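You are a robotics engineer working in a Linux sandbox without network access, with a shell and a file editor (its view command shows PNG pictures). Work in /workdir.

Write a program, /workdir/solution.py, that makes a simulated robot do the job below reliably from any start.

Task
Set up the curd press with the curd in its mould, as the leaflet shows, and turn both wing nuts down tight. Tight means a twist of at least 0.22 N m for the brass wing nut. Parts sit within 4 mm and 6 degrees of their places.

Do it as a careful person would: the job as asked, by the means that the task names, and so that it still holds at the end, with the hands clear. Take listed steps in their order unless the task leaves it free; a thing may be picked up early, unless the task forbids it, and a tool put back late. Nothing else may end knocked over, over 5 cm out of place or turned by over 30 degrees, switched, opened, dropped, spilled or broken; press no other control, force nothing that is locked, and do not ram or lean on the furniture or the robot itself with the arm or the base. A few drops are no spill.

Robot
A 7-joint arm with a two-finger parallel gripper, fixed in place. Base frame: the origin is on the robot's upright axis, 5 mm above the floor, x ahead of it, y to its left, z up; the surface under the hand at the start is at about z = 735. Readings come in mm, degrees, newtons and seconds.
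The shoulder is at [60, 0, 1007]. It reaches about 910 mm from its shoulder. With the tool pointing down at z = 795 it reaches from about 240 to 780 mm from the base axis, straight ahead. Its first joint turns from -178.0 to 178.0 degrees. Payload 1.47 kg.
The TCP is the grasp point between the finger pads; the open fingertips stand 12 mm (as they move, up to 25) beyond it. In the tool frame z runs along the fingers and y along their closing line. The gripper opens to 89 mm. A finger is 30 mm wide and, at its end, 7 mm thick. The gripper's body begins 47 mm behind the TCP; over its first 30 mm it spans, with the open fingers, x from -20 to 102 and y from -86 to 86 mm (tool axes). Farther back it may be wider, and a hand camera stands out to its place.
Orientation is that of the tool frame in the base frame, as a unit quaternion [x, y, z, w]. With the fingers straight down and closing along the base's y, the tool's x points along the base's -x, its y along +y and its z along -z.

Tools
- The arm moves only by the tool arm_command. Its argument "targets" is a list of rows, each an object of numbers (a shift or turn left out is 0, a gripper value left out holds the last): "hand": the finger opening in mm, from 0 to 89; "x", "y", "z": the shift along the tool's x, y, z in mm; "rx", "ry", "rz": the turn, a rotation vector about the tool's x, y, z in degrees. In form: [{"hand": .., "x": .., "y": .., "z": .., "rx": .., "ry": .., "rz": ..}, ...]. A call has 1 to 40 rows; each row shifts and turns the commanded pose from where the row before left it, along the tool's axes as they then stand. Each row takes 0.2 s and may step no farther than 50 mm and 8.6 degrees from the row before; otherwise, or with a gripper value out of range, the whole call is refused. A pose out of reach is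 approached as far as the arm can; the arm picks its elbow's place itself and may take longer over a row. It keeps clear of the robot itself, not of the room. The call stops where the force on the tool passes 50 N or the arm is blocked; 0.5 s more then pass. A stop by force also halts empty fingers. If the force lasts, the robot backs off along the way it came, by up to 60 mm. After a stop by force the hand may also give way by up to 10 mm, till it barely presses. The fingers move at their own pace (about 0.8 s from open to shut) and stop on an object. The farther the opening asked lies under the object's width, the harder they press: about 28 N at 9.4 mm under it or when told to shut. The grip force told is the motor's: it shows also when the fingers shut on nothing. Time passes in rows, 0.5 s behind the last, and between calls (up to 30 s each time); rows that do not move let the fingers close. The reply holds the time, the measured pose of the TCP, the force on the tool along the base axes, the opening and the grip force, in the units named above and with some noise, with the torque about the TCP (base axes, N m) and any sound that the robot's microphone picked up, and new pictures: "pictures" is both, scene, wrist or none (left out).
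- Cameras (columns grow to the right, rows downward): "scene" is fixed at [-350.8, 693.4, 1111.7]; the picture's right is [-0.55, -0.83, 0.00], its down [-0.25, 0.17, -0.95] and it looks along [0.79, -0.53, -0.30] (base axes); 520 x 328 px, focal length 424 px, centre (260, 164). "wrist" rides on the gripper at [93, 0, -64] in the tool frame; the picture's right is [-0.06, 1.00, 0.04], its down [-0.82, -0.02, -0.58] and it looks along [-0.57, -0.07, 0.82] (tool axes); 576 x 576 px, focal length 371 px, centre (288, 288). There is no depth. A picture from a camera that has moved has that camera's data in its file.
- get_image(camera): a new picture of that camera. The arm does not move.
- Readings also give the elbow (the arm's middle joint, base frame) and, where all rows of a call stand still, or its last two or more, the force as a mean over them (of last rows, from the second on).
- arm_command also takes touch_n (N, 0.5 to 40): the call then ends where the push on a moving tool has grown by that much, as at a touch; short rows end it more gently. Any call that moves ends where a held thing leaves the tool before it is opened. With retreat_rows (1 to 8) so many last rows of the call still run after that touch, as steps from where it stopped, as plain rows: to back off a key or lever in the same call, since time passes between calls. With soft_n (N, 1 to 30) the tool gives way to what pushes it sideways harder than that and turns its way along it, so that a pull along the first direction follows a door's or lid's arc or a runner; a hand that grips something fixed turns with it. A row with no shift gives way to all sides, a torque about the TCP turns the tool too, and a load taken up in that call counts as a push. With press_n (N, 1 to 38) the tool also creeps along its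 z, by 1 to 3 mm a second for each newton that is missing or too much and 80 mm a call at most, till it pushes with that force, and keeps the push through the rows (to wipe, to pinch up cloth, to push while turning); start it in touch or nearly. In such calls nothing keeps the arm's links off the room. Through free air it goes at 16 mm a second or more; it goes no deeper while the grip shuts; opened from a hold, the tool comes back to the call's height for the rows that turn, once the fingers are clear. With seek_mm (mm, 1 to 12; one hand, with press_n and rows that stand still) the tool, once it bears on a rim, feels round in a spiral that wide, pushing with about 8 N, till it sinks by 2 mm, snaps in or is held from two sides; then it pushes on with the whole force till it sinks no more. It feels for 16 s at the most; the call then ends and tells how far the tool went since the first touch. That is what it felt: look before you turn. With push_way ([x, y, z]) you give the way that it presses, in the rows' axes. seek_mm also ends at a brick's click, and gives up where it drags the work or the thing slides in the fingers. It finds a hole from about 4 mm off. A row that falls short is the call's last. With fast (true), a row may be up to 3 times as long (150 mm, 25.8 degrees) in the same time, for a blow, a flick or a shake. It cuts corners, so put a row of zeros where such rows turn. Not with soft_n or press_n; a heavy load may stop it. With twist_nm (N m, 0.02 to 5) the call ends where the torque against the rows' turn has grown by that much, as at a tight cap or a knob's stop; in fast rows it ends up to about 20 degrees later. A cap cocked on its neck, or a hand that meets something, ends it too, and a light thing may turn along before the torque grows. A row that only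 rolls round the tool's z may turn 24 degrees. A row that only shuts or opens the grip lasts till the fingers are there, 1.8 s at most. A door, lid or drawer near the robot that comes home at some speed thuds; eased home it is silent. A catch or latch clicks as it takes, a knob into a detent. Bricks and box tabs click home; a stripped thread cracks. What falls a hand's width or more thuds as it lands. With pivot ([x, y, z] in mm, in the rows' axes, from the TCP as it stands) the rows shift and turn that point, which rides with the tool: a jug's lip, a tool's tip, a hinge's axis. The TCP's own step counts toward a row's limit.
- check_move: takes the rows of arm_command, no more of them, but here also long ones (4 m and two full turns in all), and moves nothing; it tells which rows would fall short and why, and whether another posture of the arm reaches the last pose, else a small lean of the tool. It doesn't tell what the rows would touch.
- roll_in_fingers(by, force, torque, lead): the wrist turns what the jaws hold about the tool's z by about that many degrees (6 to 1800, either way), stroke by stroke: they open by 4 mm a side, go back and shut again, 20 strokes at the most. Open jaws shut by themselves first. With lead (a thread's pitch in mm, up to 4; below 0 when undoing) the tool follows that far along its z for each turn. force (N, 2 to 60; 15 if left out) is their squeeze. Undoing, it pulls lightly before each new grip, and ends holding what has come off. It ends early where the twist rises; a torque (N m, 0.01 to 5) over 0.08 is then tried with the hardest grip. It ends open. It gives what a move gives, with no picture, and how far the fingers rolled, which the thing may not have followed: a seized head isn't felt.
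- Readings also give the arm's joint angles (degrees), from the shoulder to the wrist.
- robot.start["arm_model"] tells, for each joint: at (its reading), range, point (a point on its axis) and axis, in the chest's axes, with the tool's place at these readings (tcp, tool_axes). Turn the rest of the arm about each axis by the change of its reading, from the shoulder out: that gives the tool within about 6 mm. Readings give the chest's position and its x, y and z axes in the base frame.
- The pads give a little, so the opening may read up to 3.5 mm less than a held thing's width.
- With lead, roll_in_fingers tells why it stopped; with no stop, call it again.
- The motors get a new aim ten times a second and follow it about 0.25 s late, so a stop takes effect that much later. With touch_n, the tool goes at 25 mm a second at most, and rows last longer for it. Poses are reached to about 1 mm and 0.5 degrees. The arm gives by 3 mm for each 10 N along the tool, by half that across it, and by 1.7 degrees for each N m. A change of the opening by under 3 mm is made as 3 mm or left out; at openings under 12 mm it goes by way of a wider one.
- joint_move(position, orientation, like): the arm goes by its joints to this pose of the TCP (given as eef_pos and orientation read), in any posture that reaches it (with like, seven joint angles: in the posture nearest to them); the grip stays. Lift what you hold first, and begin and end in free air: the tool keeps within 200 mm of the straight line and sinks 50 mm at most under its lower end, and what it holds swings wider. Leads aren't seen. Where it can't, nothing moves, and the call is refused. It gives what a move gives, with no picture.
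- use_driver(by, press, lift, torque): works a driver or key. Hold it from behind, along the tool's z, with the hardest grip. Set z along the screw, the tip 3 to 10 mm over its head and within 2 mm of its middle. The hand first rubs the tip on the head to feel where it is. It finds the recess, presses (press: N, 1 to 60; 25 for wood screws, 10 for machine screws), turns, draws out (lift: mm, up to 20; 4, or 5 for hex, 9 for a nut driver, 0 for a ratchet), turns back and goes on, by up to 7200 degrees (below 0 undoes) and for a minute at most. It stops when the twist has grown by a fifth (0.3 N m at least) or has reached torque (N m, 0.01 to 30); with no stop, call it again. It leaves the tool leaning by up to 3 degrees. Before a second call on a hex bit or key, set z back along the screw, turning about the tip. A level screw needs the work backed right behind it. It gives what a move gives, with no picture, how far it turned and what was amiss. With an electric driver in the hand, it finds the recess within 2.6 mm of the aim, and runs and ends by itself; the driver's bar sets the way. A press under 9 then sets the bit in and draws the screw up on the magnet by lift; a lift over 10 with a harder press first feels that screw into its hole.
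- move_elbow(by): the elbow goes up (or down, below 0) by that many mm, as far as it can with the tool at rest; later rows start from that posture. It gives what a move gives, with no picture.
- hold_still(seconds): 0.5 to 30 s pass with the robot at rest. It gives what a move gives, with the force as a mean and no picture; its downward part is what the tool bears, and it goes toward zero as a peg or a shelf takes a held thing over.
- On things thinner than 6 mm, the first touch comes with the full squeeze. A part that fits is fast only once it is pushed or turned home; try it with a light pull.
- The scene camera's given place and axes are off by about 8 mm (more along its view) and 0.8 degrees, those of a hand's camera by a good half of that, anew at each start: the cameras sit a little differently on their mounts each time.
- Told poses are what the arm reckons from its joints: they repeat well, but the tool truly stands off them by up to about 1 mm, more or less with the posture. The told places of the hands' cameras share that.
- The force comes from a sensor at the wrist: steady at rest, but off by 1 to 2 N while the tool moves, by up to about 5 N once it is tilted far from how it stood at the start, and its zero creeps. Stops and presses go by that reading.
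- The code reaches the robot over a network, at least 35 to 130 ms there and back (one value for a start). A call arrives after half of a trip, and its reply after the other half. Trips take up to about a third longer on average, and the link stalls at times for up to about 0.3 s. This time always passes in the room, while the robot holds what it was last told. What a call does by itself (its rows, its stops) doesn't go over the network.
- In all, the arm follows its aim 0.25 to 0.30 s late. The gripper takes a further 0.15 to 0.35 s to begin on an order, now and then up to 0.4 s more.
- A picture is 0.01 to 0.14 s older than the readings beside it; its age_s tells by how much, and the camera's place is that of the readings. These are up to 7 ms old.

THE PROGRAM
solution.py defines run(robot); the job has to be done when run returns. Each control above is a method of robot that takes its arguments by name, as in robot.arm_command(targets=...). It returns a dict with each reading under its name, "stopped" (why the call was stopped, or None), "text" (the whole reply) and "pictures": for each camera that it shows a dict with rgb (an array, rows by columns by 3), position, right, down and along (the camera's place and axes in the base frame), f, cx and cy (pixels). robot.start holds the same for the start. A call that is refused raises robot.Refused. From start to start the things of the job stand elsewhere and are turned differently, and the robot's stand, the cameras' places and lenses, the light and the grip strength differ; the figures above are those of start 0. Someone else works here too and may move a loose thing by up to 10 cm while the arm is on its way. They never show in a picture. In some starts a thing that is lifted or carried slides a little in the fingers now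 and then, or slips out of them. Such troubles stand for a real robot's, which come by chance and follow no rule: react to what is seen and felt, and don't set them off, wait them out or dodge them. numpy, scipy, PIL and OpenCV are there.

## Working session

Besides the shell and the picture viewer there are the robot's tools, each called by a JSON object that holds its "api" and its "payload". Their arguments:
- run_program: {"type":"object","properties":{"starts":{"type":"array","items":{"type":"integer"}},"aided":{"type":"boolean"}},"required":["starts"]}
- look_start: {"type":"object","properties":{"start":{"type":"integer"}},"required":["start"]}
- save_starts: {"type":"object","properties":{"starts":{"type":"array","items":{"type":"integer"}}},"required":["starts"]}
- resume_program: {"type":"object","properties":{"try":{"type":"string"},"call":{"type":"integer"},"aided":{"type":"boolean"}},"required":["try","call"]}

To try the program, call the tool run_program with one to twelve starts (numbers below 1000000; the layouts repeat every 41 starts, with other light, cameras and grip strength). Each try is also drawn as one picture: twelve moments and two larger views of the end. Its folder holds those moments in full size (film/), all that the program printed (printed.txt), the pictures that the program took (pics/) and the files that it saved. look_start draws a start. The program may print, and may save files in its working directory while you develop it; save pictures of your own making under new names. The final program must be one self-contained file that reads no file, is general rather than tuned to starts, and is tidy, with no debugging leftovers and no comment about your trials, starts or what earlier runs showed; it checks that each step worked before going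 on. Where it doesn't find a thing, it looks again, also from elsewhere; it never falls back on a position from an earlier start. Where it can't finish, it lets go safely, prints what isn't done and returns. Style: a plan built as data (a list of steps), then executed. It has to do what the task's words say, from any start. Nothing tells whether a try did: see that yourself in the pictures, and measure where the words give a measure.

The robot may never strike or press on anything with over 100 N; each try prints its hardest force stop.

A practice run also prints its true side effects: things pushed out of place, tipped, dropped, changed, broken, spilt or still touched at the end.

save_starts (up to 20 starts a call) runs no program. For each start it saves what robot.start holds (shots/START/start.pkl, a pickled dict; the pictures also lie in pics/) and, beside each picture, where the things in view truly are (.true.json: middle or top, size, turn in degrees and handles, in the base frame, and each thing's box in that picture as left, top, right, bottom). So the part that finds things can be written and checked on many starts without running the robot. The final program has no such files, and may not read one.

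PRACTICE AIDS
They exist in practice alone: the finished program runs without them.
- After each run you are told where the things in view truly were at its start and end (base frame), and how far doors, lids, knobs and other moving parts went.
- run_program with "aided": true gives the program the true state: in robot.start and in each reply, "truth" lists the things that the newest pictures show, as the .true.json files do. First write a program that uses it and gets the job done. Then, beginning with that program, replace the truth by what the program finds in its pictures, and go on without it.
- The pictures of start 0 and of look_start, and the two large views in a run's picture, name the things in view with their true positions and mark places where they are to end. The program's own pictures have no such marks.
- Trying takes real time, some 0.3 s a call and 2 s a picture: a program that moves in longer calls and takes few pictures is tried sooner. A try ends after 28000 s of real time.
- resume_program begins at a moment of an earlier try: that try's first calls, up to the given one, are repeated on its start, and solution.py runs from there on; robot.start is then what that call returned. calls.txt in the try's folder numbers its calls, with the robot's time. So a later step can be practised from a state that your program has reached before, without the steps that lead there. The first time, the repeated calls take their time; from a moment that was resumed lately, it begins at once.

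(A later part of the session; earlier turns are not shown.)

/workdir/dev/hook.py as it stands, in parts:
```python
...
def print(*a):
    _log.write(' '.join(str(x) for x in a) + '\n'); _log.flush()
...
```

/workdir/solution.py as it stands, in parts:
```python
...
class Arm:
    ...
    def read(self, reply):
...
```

{"api": "run_program", "payload": {"starts": [318,319,320,321,322,323,324,325]}}

```text
start 318: the program ran to its end; ended at 1487 s after 571 calls; force stops 0; side effects: none; picture: runs/038_start318/film.png
truly, at the start (base frame, mm): curd press base middle [501.0, 346.0, 837.0], turned -59.0 degrees; steel drip dish middle [270.0, 450.0, 748.0], turned -33.0 degrees; white mould middle [420.0, 510.0, 770.0], turned 55.0 degrees; round curd middle [428.0, 682.0, 758.0], turned -96.0 degrees; blue follower disc middle [187.0, 597.0, 756.0], turned -19.0 degrees; wooden pusher block middle [566.0, 154.0, 760.0], turned -9.0 degrees; pressure bar middle [676.0, 165.0, 746.0], turned 153.0 degrees; black spacer middle [724.0, -47.0, 746.0], turned 52.0 degrees; black spacer middle [670.0, 0.0, 746.0], turned -102.0 degrees; brass wing nut middle [756.0, -123.0, 746.0], turned 19.0 degrees; brass wing nut middle [718.0, 221.0, 746.0], turned 88.0 degrees; small slate board middle [332.0, 626.0, 740.0], turned -55.0 degrees
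truly, at the end (base frame, mm): curd press base middle [499.0, 346.0, 837.0], turned -58.0 degrees; steel drip dish middle [499.0, 347.0, 787.0], turned -60.0 degrees; white mould middle [499.0, 347.0, 812.0], turned 18.0 degrees; blue follower disc middle [499.0, 346.0, 843.0], turned -14.0 degrees; wooden pusher block middle [499.0, 346.0, 859.0], turned 10.0 degrees; pressure bar middle [499.0, 346.0, 890.0], turned -58.0 degrees; black spacer middle [454.0, 417.0, 908.0], turned 121.0 degrees; black spacer middle [543.0, 276.0, 908.0], turned -101.0 degrees; brass wing nut middle [455.0, 416.0, 928.0], turned 13.0 degrees; brass wing nut middle [543.0, 275.0, 928.0], turned -29.0 degrees; leaflet middle [750.0, 457.0, 860.0], turned -49.0 degrees
truly, parts that move: pod machine lid turns from 0 (shut) to 95 (open) degrees: -0 at the start, -0 to -0 on the way, -0 at the end; baking counter top first drawer slides from 0 (shut) to 435 (open) mm: 0 at the start, 0 to 0 on the way, 0 at the end; baking counter second first drawer slides from 0 (shut) to 435 (open) mm: 0 at the start, 0 to 0 on the way, 0 at the end
The press is set up and both wing nuts are tight.

start 319: the program ran to its end; ended at 1444 s after 586 calls; force stops 0; side effects: none; picture: runs/038_start319/film.png
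truly, at the start (base frame, mm): curd press base middle [464.0, 251.0, 835.0], turned -21.0 degrees; steel drip dish middle [270.0, 364.0, 748.0], turned -42.0 degrees; white mould middle [108.0, 480.0, 769.0], turned 46.0 degrees; round curd middle [261.0, 644.0, 758.0], turned 124.0 degrees; blue follower disc middle [154.0, 601.0, 756.0], turned -122.0 degrees; wooden pusher block middle [614.0, 104.0, 760.0], turned -6.0 degrees; pressure bar middle [707.0, 136.0, 746.0], turned -54.0 degrees; black spacer middle [608.0, 17.0, 746.0], turned 81.0 degrees; black spacer middle [535.0, 51.0, 746.0], turned 54.0 degrees; brass wing nut middle [718.0, 280.0, 746.0], turned -131.0 degrees; brass wing nut middle [526.0, 346.0, 746.0], turned -17.0 degrees; small slate board middle [260.0, 504.0, 740.0], turned 3.0 degrees
truly, at the end (base frame, mm): curd press base middle [464.0, 251.0, 835.0], turned -21.0 degrees; steel drip dish middle [464.0, 252.0, 786.0], turned -32.0 degrees; white mould middle [464.0, 251.0, 811.0], turned -27.0 degrees; round curd middle [464.0, 253.0, 803.0], turned 93.0 degrees; blue follower disc middle [465.0, 251.0, 841.0], turned 178.0 degrees; wooden pusher block middle [464.0, 251.0, 857.0], turned 9.0 degrees; pressure bar middle [464.0, 251.0, 887.0], turned -21.0 degrees; black spacer middle [540.0, 222.0, 904.0], turned 109.0 degrees; black spacer middle [388.0, 281.0, 905.0], turned 78.0 degrees; brass wing nut middle [388.0, 280.0, 924.0], turned -163.0 degrees; brass wing nut middle [540.0, 222.0, 924.0], turned 131.0 degrees; leaflet middle [574.0, 501.0, 872.0], turned -41.0 degrees
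truly, parts that move: pod machine lid turns from 0 (shut) to 95 (open) degrees: -0 at the start, -0 to -0 on the way, -0 at the end
put on the first wing nut: the wing nut wasn't taken: the fingers didn't get round it
The press is set up and both wing nuts are tight.

start 320: the program ran to its end; ended at 1369 s after 547 calls; force stops 0; side effects: none; picture: runs/038_start320/film.png
truly, at the start (base frame, mm): curd press base middle [432.0, -48.0, 848.0], turned -81.0 degrees; steel drip dish middle [346.0, 171.0, 759.0], turned -83.0 degrees; white mould middle [309.0, 333.0, 781.0], turned 8.0 degrees; round curd middle [547.0, 360.0, 769.0], turned 84.0 degrees; blue follower disc middle [478.0, -260.0, 767.0], turned -117.0 degrees; wooden pusher block middle [259.0, 385.0, 771.0], turned 74.0 degrees; pressure bar middle [587.0, -361.0, 757.0], turned 93.0 degrees; black spacer middle [513.0, -373.0, 757.0], turned 17.0 degrees; black spacer middle [557.0, -198.0, 757.0], turned 34.0 degrees; brass wing nut middle [410.0, -304.0, 756.0], turned -171.0 degrees; brass wing nut middle [564.0, -515.0, 756.0], turned 24.0 degrees
truly, at the end (base frame, mm): curd press base middle [432.0, -48.0, 848.0], turned -81.0 degrees; steel drip dish middle [430.0, -48.0, 798.0], turned 100.0 degrees; white mould middle [430.0, -48.0, 823.0], turned -156.0 degrees; blue follower disc middle [431.0, -48.0, 855.0], turned 148.0 degrees; wooden pusher block middle [432.0, -48.0, 870.0], turned -32.0 degrees; pressure bar middle [432.0, -48.0, 902.0], turned 99.0 degrees; black spacer middle [444.0, -131.0, 919.0], turned 22.0 degrees; black spacer middle [420.0, 34.0, 919.0], turned 45.0 degrees; brass wing nut middle [445.0, -131.0, 940.0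], turned 86.0 degrees; brass wing nut middle [419.0, 34.0, 940.0], turned -78.0 degrees; leaflet middle [697.0, 94.0, 880.0], turned -75.0 degrees
truly, parts that move: baking counter top first drawer slides from 0 (shut) to 435 (open) mm: 0 at the start, 0 to 0 on the way, 0 at the end
The press is set up and both wing nuts are tight.

start 321: the program ran to its end; ended at 1697 s after 660 calls; force stops 0; side effects: none; picture: runs/038_start321/film.png
truly, at the start (base frame, mm): curd press base middle [508.0, 357.0, 851.0], turned -42.0 degrees; steel drip dish middle [292.0, 458.0, 758.0], turned -34.0 degrees; white mould middle [188.0, 556.0, 781.0], turned -50.0 degrees; round curd middle [386.0, 572.0, 768.0], turned 62.0 degrees; blue follower disc middle [126.0, 690.0, 766.0], turned -134.0 degrees; wooden pusher block middle [777.0, -18.0, 770.0], turned 80.0 degrees; pressure bar middle [757.0, 175.0, 756.0], turned -160.0 degrees; black spacer middle [637.0, 406.0, 756.0], turned 76.0 degrees; brass wing nut middle [600.0, 100.0, 755.0], turned -48.0 degrees; small slate board middle [284.0, 693.0, 750.0], turned -54.0 degrees
truly, at the end (base frame, mm): curd press base middle [508.0, 357.0, 851.0], turned -42.0 degrees; steel drip dish middle [509.0, 356.0, 799.0], turned -49.0 degrees; white mould middle [508.0, 357.0, 825.0], turned -134.0 degrees; blue follower disc middle [509.0, 357.0, 858.0], turned 139.0 degrees; wooden pusher block middle [510.0, 357.0, 875.0], turned -12.0 degrees; pressure bar middle [508.0, 357.0, 908.0], turned 137.0 degrees; black spacer middle [573.0, 298.0, 926.0], turned 121.0 degrees; black spacer middle [443.0, 416.0, 926.0], turned -74.0 degrees; brass wing nut middle [443.0, 416.0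, 947.0], turned 28.0 degrees; brass wing nut middle [573.0, 298.0, 947.0], turned 136.0 degrees; leaflet middle [701.0, 554.0, 885.0], turned -46.0 degrees; small slate board middle [284.0, 693.0, 750.0], turned -54.0 degrees
truly, parts that move: baking counter top first drawer slides from 0 (shut) to 435 (open) mm: 0 at the start, 0 to 0 on the way, 0 at the end; baking counter second first drawer slides from 0 (shut) to 435 (open) mm: 0 at the start, 0 to 0 on the way, 0 at the end
The press is set up and both wing nuts are tight.

start 322: the program ran to its end; ended at 1703 s after 670 calls; force stops 0; side effects: none; picture: runs/038_start322/film.png
truly, at the start (base frame, mm): curd press base middle [473.0, 359.0, 839.0], turned -24.0 degrees; steel drip dish middle [297.0, 492.0, 750.0], turned -31.0 degrees; white mould middle [161.0, 556.0, 772.0], turned -82.0 degrees; round curd middle [176.0, 759.0, 760.0], turned 58.0 degrees; blue follower disc middle [91.0, 635.0, 758.0], turned 141.0 degrees; wooden pusher block middle [612.0, 58.0, 762.0], turned 30.0 degrees; pressure bar middle [643.0, 164.0, 748.0], turned -2.0 degrees; black spacer middle [714.0, 208.0, 748.0], turned -132.0 degrees; black spacer middle [574.0, 443.0, 748.0], turned 56.0 degrees; brass wing nut middle [715.0, 64.0, 748.0], turned 33.0 degrees; brass wing nut middle [873.0, 138.0, 748.0], turned -40.0 degrees
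truly, at the end (base frame, mm): curd press base middle [474.0, 358.0, 839.0], turned -24.0 degrees; steel drip dish middle [475.0, 358.0, 789.0], turned -17.0 degrees; white mould middle [474.0, 358.0, 814.0], turned -149.0 degrees; blue follower disc middle [474.0, 358.0, 845.0], turned 63.0 degrees; wooden pusher block middle [475.0, 358.0, 861.0], turned 45.0 degrees; pressure bar middle [474.0, 358.0, 892.0], turned -25.0 degrees; black spacer middle [549.0, 324.0, 909.0], turned -127.0 degrees; black spacer middle [399.0, 392.0, 909.0], turned -9.0 degrees; brass wing nut middle [549.0, 324.0, 929.0], turned 139.0 degrees; brass wing nut middle [398.0, 392.0, 929.0], turned 165.0 degrees; leaflet middle [655.0, 574.0, 874.0], turned -44.0 degrees; small slate board middle [288.0, 702.0, 743.0], turned -92.0 degrees
truly, parts that move: pod machine lid turns from 0 (shut) to 95 (open) degrees: -0 at the start, -0 to -0 on the way, -0 at the end; baking counter top first drawer slides from 0 (shut) to 435 (open) mm: 0 at the start, 0 to 0 on the way, 0 at the end; baking counter second first drawer slides from 0 (shut) to 435 (open) mm: 0 at the start, 0 to 0 on the way, 0 at the end
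look the table over: the table isn't felt where it was seen
The press is set up and both wing nuts are tight.

start 323: the program ran to its end; ended at 2043 s after 834 calls; force stops 0; side effects: none; picture: runs/038_start323/film.png
truly, at the start (base frame, mm): curd press base middle [605.0, 15.0, 831.0], turned -74.0 degrees; steel drip dish middle [495.0, 241.0, 743.0], turned -77.0 degrees; white mould middle [466.0, 346.0, 764.0], turned -124.0 degrees; round curd middle [629.0, 230.0, 756.0], turned -98.0 degrees; blue follower disc middle [418.0, 439.0, 751.0], turned -56.0 degrees; wooden pusher block middle [603.0, -179.0, 755.0], turned 86.0 degrees; pressure bar middle [520.0, -236.0, 741.0], turned 106.0 degrees; black spacer middle [656.0, -320.0, 741.0], turned 121.0 degrees; black spacer middle [687.0, -469.0, 741.0], turned 143.0 degrees; brass wing nut middle [459.0, 0.0, 740.0], turned 125.0 degrees; brass wing nut middle [680.0, -253.0, 740.0], turned -152.0 degrees
truly, at the end (base frame, mm): 
truly, parts that move: pod machine lid turns from 0 (shut) to 95 (open) degrees: -0 at the start, -0 to -0 on the way, -0 at the end; baking counter top first drawer slides from 0 (shut) to 435 (open) mm: 0 at the start, 0 to 0 on the way, 0 at the end; baking counter second first drawer slides from 0 (shut) to 435 (open) mm: 0 at the start, 0 to 0 on the way, 0 at the end
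put the drip dish in the ring: the drip dish slipped out of the fingers
put the curd in the mould: the curd wasn't taken: the fingers didn't get round it
put on the first wing nut: the wing nut slipped out of the fingers
put on the second wing nut: the wing nut slipped out of the fingers
put on the second wing nut: the wing nut wasn't taken: the fingers didn't shut on its width
put on the second wing nut: the wing nut slipped out of the fingers
The press is set up and both wing nuts are tight.

start 324: the program ran to its end; ended at 1329 s after 533 calls; force stops 0; side effects: none; picture: runs/038_start324/film.png
truly, at the start (base frame, mm): curd press base middle [356.0, 364.0, 838.0], turned -19.0 degrees; steel drip dish middle [145.0, 478.0, 744.0], turned -18.0 degrees; white mould middle [224.0, 571.0, 767.0], turned -37.0 degrees; round curd middle [10.0, 533.0, 760.0], turned -159.0 degrees; blue follower disc middle [53.0, 648.0, 752.0], turned 125.0 degrees; wooden pusher block middle [460.0, 463.0, 756.0], turned -172.0 degrees; pressure bar middle [600.0, 149.0, 741.0], turned 151.0 degrees; black spacer middle [737.0, 213.0, 741.0], turned -122.0 degrees; black spacer middle [637.0, 291.0, 741.0], turned -43.0 degrees; brass wing nut middle [519.0, 279.0, 741.0], turned 122.0 degrees; brass wing nut middle [332.0, 247.0, 741.0], turned -46.0 degrees
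truly, at the end (base frame, mm): curd press base middle [356.0, 364.0, 838.0], turned -19.0 degrees; steel drip dish middle [357.0, 364.0, 785.0], turned 127.0 degrees; white mould middle [356.0, 365.0, 812.0], turned -103.0 degrees; blue follower disc middle [355.0, 364.0, 845.0], turned 60.0 degrees; wooden pusher block middle [355.0, 364.0, 862.0], turned -40.0 degrees; pressure bar middle [357.0, 365.0, 895.0], turned 160.0 degrees; black spacer middle [272.0, 395.0, 915.0], turned -81.0 degrees; black spacer middle [440.0, 335.0, 913.0], turned -44.0 degrees; brass wing nut middle [440.0, 335.0, 935.0], turned -7.0 degrees; brass wing nut middle [273.0, 394.0, 937.0], turned -170.0 degrees; leaflet middle [524.0, 603.0, 873.0], turned -34.0 degrees
truly, parts that move: pod machine lid turns from 0 (shut) to 95 (open) degrees: -0 at the start, -0 to -0 on the way, -0 at the end
The press is set up and both wing nuts are tight.

start 325: the program ran to its end; ended at 1514 s after 557 calls; force stops 0; side effects: none; picture: runs/038_start325/film.png
truly, at the start (base frame, mm): curd press base middle [470.0, -14.0, 852.0], turned 22.0 degrees; steel drip dish middle [473.0, 170.0, 761.0], turned -83.0 degrees; white mould middle [318.0, 258.0, 783.0], turned -81.0 degrees; round curd middle [614.0, 304.0, 771.0], turned 5.0 degrees; blue follower disc middle [292.0, 439.0, 769.0], turned 43.0 degrees; wooden pusher block middle [387.0, -288.0, 773.0], turned 140.0 degrees; pressure bar middle [525.0, -359.0, 759.0], turned -107.0 degrees; black spacer middle [389.0, -181.0, 759.0], turned 38.0 degrees; black spacer middle [467.0, -161.0, 759.0], turned -165.0 degrees; brass wing nut middle [450.0, -492.0, 758.0], turned -111.0 degrees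; brass wing nut middle [562.0, -123.0, 758.0], turned 21.0 degrees; small slate board middle [403.0, 377.0, 753.0], turned -59.0 degrees
truly, at the end (base frame, mm): curd press base middle [470.0, -14.0, 852.0], turned 22.0 degrees; steel drip dish middle [471.0, -14.0, 801.0], turned 173.0 degrees; white mould middle [471.0, -14.0, 827.0], turned -134.0 degrees; blue follower disc middle [470.0, -13.0, 859.0], turned -44.0 degrees; wooden pusher block middle [471.0, -14.0, 875.0], turned 163.0 degrees; pressure bar middle [471.0, -14.0, 908.0], turned 22.0 degrees; black spacer middle [550.0, 17.0, 926.0], turned 124.0 degrees; black spacer middle [390.0, -46.0, 926.0], turned -109.0 degrees; brass wing nut middle [550.0, 17.0, 947.0], turned -30.0 degrees; brass wing nut middle [390.0, -46.0, 947.0], turned -75.0 degrees; leaflet middle [735.0, -1.0, 883.0], turned -78.0 degrees
truly, parts that move: dining light switch rocker turns from -7 (shut) to 7 (open) degrees: 7 at the start, 7 to 7 on the way, 7 at the end; pod machine lid turns from 0 (shut) to 95 (open) degrees: -0 at the start, -0 to -0 on the way, -0 at the end; baking counter top first drawer slides from 0 (shut) to 435 (open) mm: 0 at the start, 0 to 0 on the way, 0 at the end; baking counter second first drawer slides from 0 (shut) to 435 (open) mm: 0 at the start, 0 to 0 on the way, 0 at the end
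The press is set up and both wing nuts are tight.
```

```bash
cd /workdir; python3 - <<'E'
import cv2,glob,numpy as np
f=cv2.imread('runs/038_start323/film.png')[600:]
w=[cv2.resize(cv2.imread(p),(400,400)) for p in sorted(glob.glob('runs/038_start323/pics/*_wrist.png'))[-1:]]
cv2.imwrite('pics/a.png',np.hstack([f[:,:640],f[:,760:1160]]+w))
E
sed -n '28,38p' runs/038_start322/calls.txt | tr '\n' ';'; echo; sed -n '28,38p' runs/038_start321/calls.txt | tr '\n' ';'; echo; grep -h "table felt" runs/0[23]*/log.txt | awk '{print $4}' | sort -n | awk '{a[NR]=$1} END{print NR,a[1],a[int(NR/2)],a[NR-2],a[NR-1],a[NR]}'
```

```text
28 42.0 s arm_command;29 62.8 s arm_command;30 66.8 s joint_move;31 72.6 s arm_command;32 74.2 s arm_command;33 75.9 s arm_command;34 78.8 s arm_command;35 81.0 s arm_command;36 84.5 s joint_move;37 85.3 s arm_command;38 87.2 s joint_move;
28 42.1 s arm_command;29 62.2 s arm_command;30 67.1 s joint_move;31 68.2 s joint_move;32 74.1 s arm_command;33 77.7 s arm_command;34 79.4 s arm_command;35 81.0 s arm_command;36 82.1 s joint_move;37 85.1 s joint_move;38 86.3 s joint_move;
67 -0.72 1.10 2.05 2.48 2.94
```

View /workdir/pics/a.png

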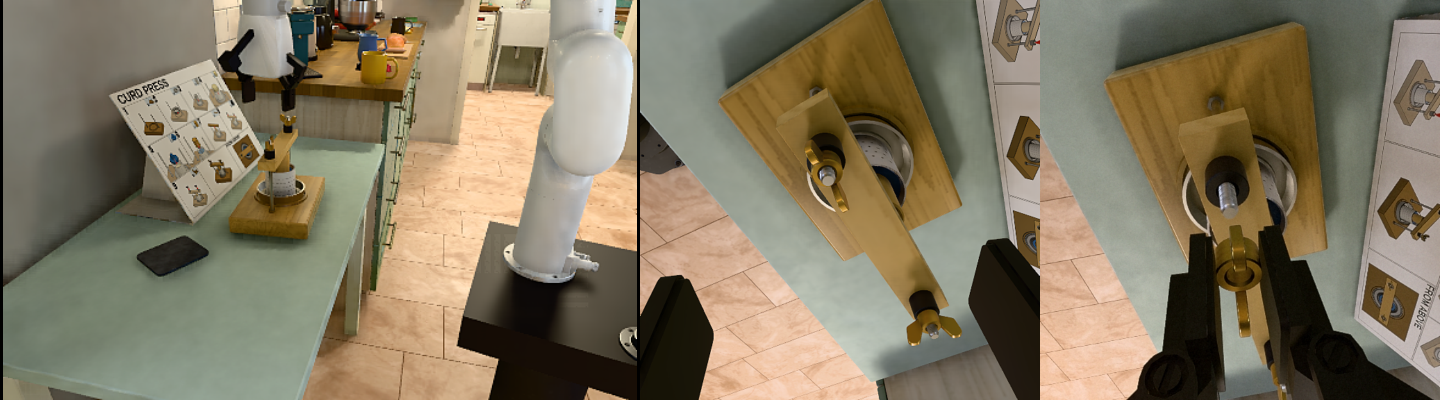

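{"api": "run_program", "payload": {"starts": [326,327,330,332,333,335]}}

```text
start 326: the program ran to its end; ended at 1539 s after 584 calls; force stops 0; side effects: none; picture: runs/039_start326/film.png
truly, at the start (base frame, mm): curd press base middle [383.0, 241.0, 835.0], turned -23.0 degrees; steel drip dish middle [176.0, 322.0, 746.0], turned -18.0 degrees; white mould middle [281.0, 439.0, 768.0], turned -104.0 degrees; round curd middle [216.0, 629.0, 756.0], turned 9.0 degrees; blue follower disc middle [58.0, 427.0, 754.0], turned 97.0 degrees; wooden pusher block middle [560.0, 71.0, 758.0], turned -33.0 degrees; pressure bar middle [717.0, 129.0, 744.0], turned 59.0 degrees; black spacer middle [556.0, 8.0, 744.0], turned -108.0 degrees; black spacer middle [695.0, -62.0, 744.0], turned 49.0 degrees; brass wing nut middle [356.0, 122.0, 744.0], turned -51.0 degrees; brass wing nut middle [651.0, -40.0, 744.0], turned -76.0 degrees; leaflet middle [512.0, 498.0, 871.0], turned -40.0 degrees; small slate board middle [91.0, 552.0, 738.0], turned 118.0 degrees
truly, at the end (base frame, mm): curd press base middle [383.0, 241.0, 835.0], turned -24.0 degrees; steel drip dish middle [383.0, 241.0, 785.0], turned -90.0 degrees; white mould middle [383.0, 242.0, 810.0], turned -165.0 degrees; blue follower disc middle [383.0, 241.0, 842.0], turned 29.0 degrees; wooden pusher block middle [383.0, 241.0, 857.0], turned -79.0 degrees; pressure bar middle [382.0, 241.0, 889.0], turned -24.0 degrees; black spacer middle [459.0, 207.0, 906.0], turned -85.0 degrees; black spacer middle [307.0, 275.0, 906.0], turned -76.0 degrees; brass wing nut middle [306.0, 274.0, 926.0], turned 143.0 degrees; brass wing nut middle [459.0, 207.0, 926.0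], turned -47.0 degrees; leaflet middle [512.0, 498.0, 871.0], turned -40.0 degrees; small slate board middle [91.0, 552.0, 738.0], turned 118.0 degrees
truly, parts that move: dining light switch rocker turns from -7 (shut) to 7 (open) degrees: 7 at the start, 7 to 7 on the way, 7 at the end; baking counter top first drawer slides from 0 (shut) to 435 (open) mm: 0 at the start, 0 to 0 on the way, 0 at the end
put the drip dish in the ring: the drip dish wasn't taken: the fingers didn't get round it
The press is set up and both wing nuts are tight.

start 327: the program ran to its end; ended at 1742 s after 646 calls; force stops 0; side effects: none; picture: runs/039_start327/film.png
truly, at the start (base frame, mm): curd press base middle [353.0, 291.0, 845.0], turned -42.0 degrees; steel drip dish middle [130.0, 414.0, 754.0], turned -9.0 degrees; white mould middle [234.0, 555.0, 776.0], turned -146.0 degrees; round curd middle [53.0, 698.0, 764.0], turned 69.0 degrees; blue follower disc middle [-6.0, 614.0, 762.0], turned 76.0 degrees; wooden pusher block middle [502.0, 369.0, 766.0], turned -124.0 degrees; pressure bar middle [721.0, 96.0, 752.0], turned 60.0 degrees; black spacer middle [686.0, 263.0, 752.0], turned 118.0 degrees; black spacer middle [589.0, 267.0, 752.0], turned -93.0 degrees; brass wing nut middle [632.0, -38.0, 752.0], turned 127.0 degrees; brass wing nut middle [469.0, 129.0, 752.0], turned 85.0 degrees
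truly, at the end (base frame, mm): curd press base middle [353.0, 291.0, 845.0], turned -43.0 degrees; steel drip dish middle [353.0, 290.0, 794.0], turned 128.0 degrees; white mould middle [353.0, 289.0, 820.0], turned 131.0 degrees; blue follower disc middle [353.0, 290.0, 852.0], turned -28.0 degrees; wooden pusher block middle [353.0, 290.0, 868.0], turned -12.0 degrees; pressure bar middle [353.0, 291.0, 900.0], turned -43.0 degrees; black spacer middle [291.0, 348.0, 918.0], turned -167.0 degrees; black spacer middle [415.0, 232.0, 918.0], turned -81.0 degrees; brass wing nut middle [290.0, 348.0, 938.0], turned -112.0 degrees; brass wing nut middle [416.0, 233.0, 938.0], turned -51.0 degrees; leaflet middle [465.0, 587.0, 886.0], turned -38.0 degrees; small slate board middle [105.0, 582.0, 746.0], turned 161.0 degrees
truly, parts that move: pod machine lid turns from 0 (shut) to 95 (open) degrees: -0 at the start, -0 to -0 on the way, -0 at the end; baking counter top first drawer slides from 0 (shut) to 435 (open) mm: 0 at the start, 0 to 0 on the way, 0 at the end; baking counter second first drawer slides from 0 (shut) to 435 (open) mm: 0 at the start, 0 to 0 on the way, 0 at the end
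stand the mould in the dish: the mould wasn't taken: the fingers didn't get round it
put on the second wing nut: the wing nut slipped out of the fingers
The press is set up and both wing nuts are tight.

start 330: the program ran to its end; ended at 1515 s after 595 calls; force stops 0; side effects: none; picture: runs/039_start330/film.png
truly, at the start (base frame, mm): curd press base middle [536.0, 229.0, 857.0], turned -41.0 degrees; steel drip dish middle [326.0, 364.0, 760.0], turned -52.0 degrees; white mould middle [241.0, 466.0, 784.0], turned 16.0 degrees; round curd middle [408.0, 636.0, 771.0], turned 81.0 degrees; blue follower disc middle [133.0, 523.0, 769.0], turned 15.0 degrees; wooden pusher block middle [507.0, 39.0, 773.0], turned -48.0 degrees; pressure bar middle [759.0, 7.0, 758.0], turned -61.0 degrees; black spacer middle [727.0, -202.0, 758.0], turned 35.0 degrees; black spacer middle [701.0, -61.0, 758.0], turned 85.0 degrees; brass wing nut middle [843.0, 34.0, 757.0], turned -169.0 degrees; brass wing nut middle [630.0, -3.0, 757.0], turned -125.0 degrees
truly, at the end (base frame, mm): curd press base middle [535.0, 229.0, 857.0], turned -42.0 degrees; steel drip dish middle [536.0, 229.0, 802.0], turned -72.0 degrees; white mould middle [536.0, 230.0, 830.0], turned -64.0 degrees; blue follower disc middle [536.0, 230.0, 864.0], turned -65.0 degrees; wooden pusher block middle [536.0, 230.0, 881.0], turned -78.0 degrees; pressure bar middle [536.0, 229.0, 916.0], turned -42.0 degrees; black spacer middle [468.0, 290.0, 935.0], turned -62.0 degrees; black spacer middle [603.0, 169.0, 935.0], turned 102.0 degrees; brass wing nut middle [468.0, 289.0, 957.0], turned -56.0 degrees; brass wing nut middle [603.0, 168.0, 956.0], turned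 -171.0 degrees; leaflet middle [745.0, 373.0, 883.0], turned -49.0 degrees; small slate board middle [389.0, 502.0, 751.0], turned -28.0 degrees
truly, parts that move: pod machine lid turns from 0 (shut) to 95 (open) degrees: -0 at the start, -0 to -0 on the way, -0 at the end; baking counter top first drawer slides from 0 (shut) to 435 (open) mm: 0 at the start, 0 to 0 on the way, 0 at the end
The press is set up and both wing nuts are tight.

start 332: the program ran to its end; ended at 1430 s after 564 calls; force stops 0; side effects: none; picture: runs/039_start332/film.png
truly, at the start (base frame, mm): curd press base middle [413.0, 355.0, 836.0], turned 83.0 degrees; steel drip dish middle [228.0, 372.0, 749.0], turned -57.0 degrees; white mould middle [87.0, 636.0, 770.0], turned -32.0 degrees; round curd middle [328.0, 527.0, 758.0], turned 135.0 degrees; blue follower disc middle [72.0, 474.0, 757.0], turned -154.0 degrees; wooden pusher block middle [651.0, 348.0, 760.0], turned -41.0 degrees; pressure bar middle [685.0, 208.0, 747.0], turned -52.0 degrees; black spacer middle [595.0, 120.0, 747.0], turned 175.0 degrees; black spacer middle [666.0, 158.0, 747.0], turned -74.0 degrees; brass wing nut middle [747.0, 44.0, 746.0], turned -9.0 degrees; brass wing nut middle [515.0, 116.0, 746.0], turned -67.0 degrees; small slate board middle [231.0, 578.0, 741.0], turned -20.0 degrees
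truly, at the end (base frame, mm): curd press base middle [413.0, 354.0, 836.0], turned 82.0 degrees; steel drip dish middle [414.0, 355.0, 787.0], turned -123.0 degrees; white mould middle [413.0, 354.0, 812.0], turned -67.0 degrees; blue follower disc middle [413.0, 355.0, 843.0], turned 165.0 degrees; wooden pusher block middle [413.0, 355.0, 858.0], turned 122.0 degrees; pressure bar middle [414.0, 355.0, 889.0], turned 82.0 degrees; black spacer middle [425.0, 436.0, 907.0], turned -163.0 degrees; black spacer middle [403.0, 273.0, 907.0], turned -55.0 degrees; brass wing nut middle [424.0, 436.0, 927.0], turned -29.0 degrees; brass wing nut middle [402.0, 273.0, 927.0], turned -85.0 degrees; leaflet middle [604.0, 549.0, 875.0], turned -32.0 degrees; small slate board middle [231.0, 578.0, 741.0], turned -20.0 degrees
truly, parts that move: baking counter top first drawer slides from 0 (shut) to 435 (open) mm: 0 at the start, 0 to 0 on the way, 0 at the end
slide the bar over the rods: the pressure bar wasn't taken: it isn't where it was
The press is set up and both wing nuts are tight.

start 333: the program ran to its end; ended at 1520 s after 615 calls; force stops 0; side effects: none; picture: runs/039_start333/film.png
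truly, at the start (base frame, mm): curd press base middle [587.0, 167.0, 829.0], turned -90.0 degrees; steel drip dish middle [449.0, 359.0, 745.0], turned -74.0 degrees; white mould middle [440.0, 495.0, 766.0], turned -57.0 degrees; round curd middle [677.0, 481.0, 755.0], turned -178.0 degrees; blue follower disc middle [406.0, 588.0, 753.0], turned -168.0 degrees; wooden pusher block middle [566.0, -137.0, 757.0], turned 107.0 degrees; pressure bar middle [672.0, -202.0, 744.0], turned 37.0 degrees; black spacer middle [659.0, -94.0, 744.0], turned -112.0 degrees; black spacer middle [464.0, 44.0, 744.0], turned -21.0 degrees; brass wing nut middle [707.0, -3.0, 743.0], turned -179.0 degrees; brass wing nut middle [661.0, -307.0, 743.0], turned -78.0 degrees; yellow mug middle [632.0, -489.0, 954.0], turned -99.0 degrees
truly, at the end (base frame, mm): curd press base middle [586.0, 167.0, 829.0], turned -90.0 degrees; steel drip dish middle [586.0, 168.0, 782.0], turned -98.0 degrees; white mould middle [586.0, 168.0, 806.0], turned -63.0 degrees; blue follower disc middle [585.0, 168.0, 836.0], turned 179.0 degrees; wooden pusher block middle [584.0, 169.0, 850.0], turned 162.0 degrees; pressure bar middle [586.0, 167.0, 880.0], turned 90.0 degrees; black spacer middle [586.0, 88.0, 897.0], turned -60.0 degrees; black spacer middle [586.0, 245.0, 896.0], turned 175.0 degrees; brass wing nut middle [586.0, 88.0, 916.0], turned -31.0 degrees; brass wing nut middle [587.0, 246.0, 915.0], turned -72.0 degrees; leaflet middle [842.0, 177.0, 878.0], turned -81.0 degrees
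truly, parts that move: baking counter top first drawer slides from 0 (shut) to 435 (open) mm: 0 at the start, 0 to 0 on the way, 0 at the end; baking counter second first drawer slides from 0 (shut) to 435 (open) mm: 0 at the start, 0 to 0 on the way, 0 at the end
put the drip dish in the ring: the drip dish wasn't taken: the fingers didn't get round it
The press is set up and both wing nuts are tight.

start 335: the program ran to its end; ended at 1758 s after 662 calls; force stops 0; side effects: none; picture: runs/039_start335/film.png
truly, at the start (base frame, mm): curd press base middle [543.0, 254.0, 839.0], turned 21.0 degrees; steel drip dish middle [394.0, 423.0, 750.0], turned 60.0 degrees; white mould middle [207.0, 503.0, 771.0], turned 102.0 degrees; round curd middle [279.0, 588.0, 760.0], turned -49.0 degrees; blue follower disc middle [133.0, 636.0, 758.0], turned -131.0 degrees; wooden pusher block middle [649.0, -42.0, 762.0], turned 39.0 degrees; pressure bar middle [800.0, 135.0, 748.0], turned 1.0 degrees; black spacer middle [600.0, 130.0, 748.0], turned 54.0 degrees; black spacer middle [695.0, 64.0, 748.0], turned 42.0 degrees; brass wing nut middle [793.0, -50.0, 747.0], turned 44.0 degrees; brass wing nut middle [646.0, 85.0, 747.0], turned -134.0 degrees
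truly, at the end (base frame, mm): curd press base middle [541.0, 253.0, 839.0], turned 21.0 degrees; steel drip dish middle [540.0, 254.0, 789.0], turned -56.0 degrees; white mould middle [539.0, 254.0, 814.0], turned 83.0 degrees; blue follower disc middle [540.0, 255.0, 846.0], turned -128.0 degrees; wooden pusher block middle [541.0, 255.0, 862.0], turned 103.0 degrees; pressure bar middle [542.0, 254.0, 893.0], turned 21.0 degrees; black spacer middle [463.0, 223.0, 911.0], turned 169.0 degrees; black spacer middle [620.0, 282.0, 911.0], turned 128.0 degrees; brass wing nut middle [620.0, 283.0, 931.0], turned 67.0 degrees; brass wing nut middle [463.0, 223.0, 932.0], turned 172.0 degrees; leaflet middle [665.0, 545.0, 861.0], turned -47.0 degrees
truly, parts that move: pod machine lid turns from 0 (shut) to 95 (open) degrees: -0 at the start, -0 to -0 on the way, -0 at the end; baking counter top first drawer slides from 0 (shut) to 435 (open) mm: 0 at the start, 0 to 0 on the way, 0 at the end; baking counter second first drawer slides from 0 (shut) to 435 (open) mm: 0 at the start, 0 to 0 on the way, 0 at the end
lay the follower on the curd: the follower slipped out of the fingers
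The press is set up and both wing nuts are tight.
```

```bash
cd /workdir && cmp solution.py bak/solution_038.py && echo same && python3 -c "import ast;ast.parse(open('solution.py').read());print('parses')" && wc -l solution.py && grep -nE "open\(|truth|pickle|imwrite|TODO|DEBUG" solution.py
```

```text
same
parses
1886 solution.py
```

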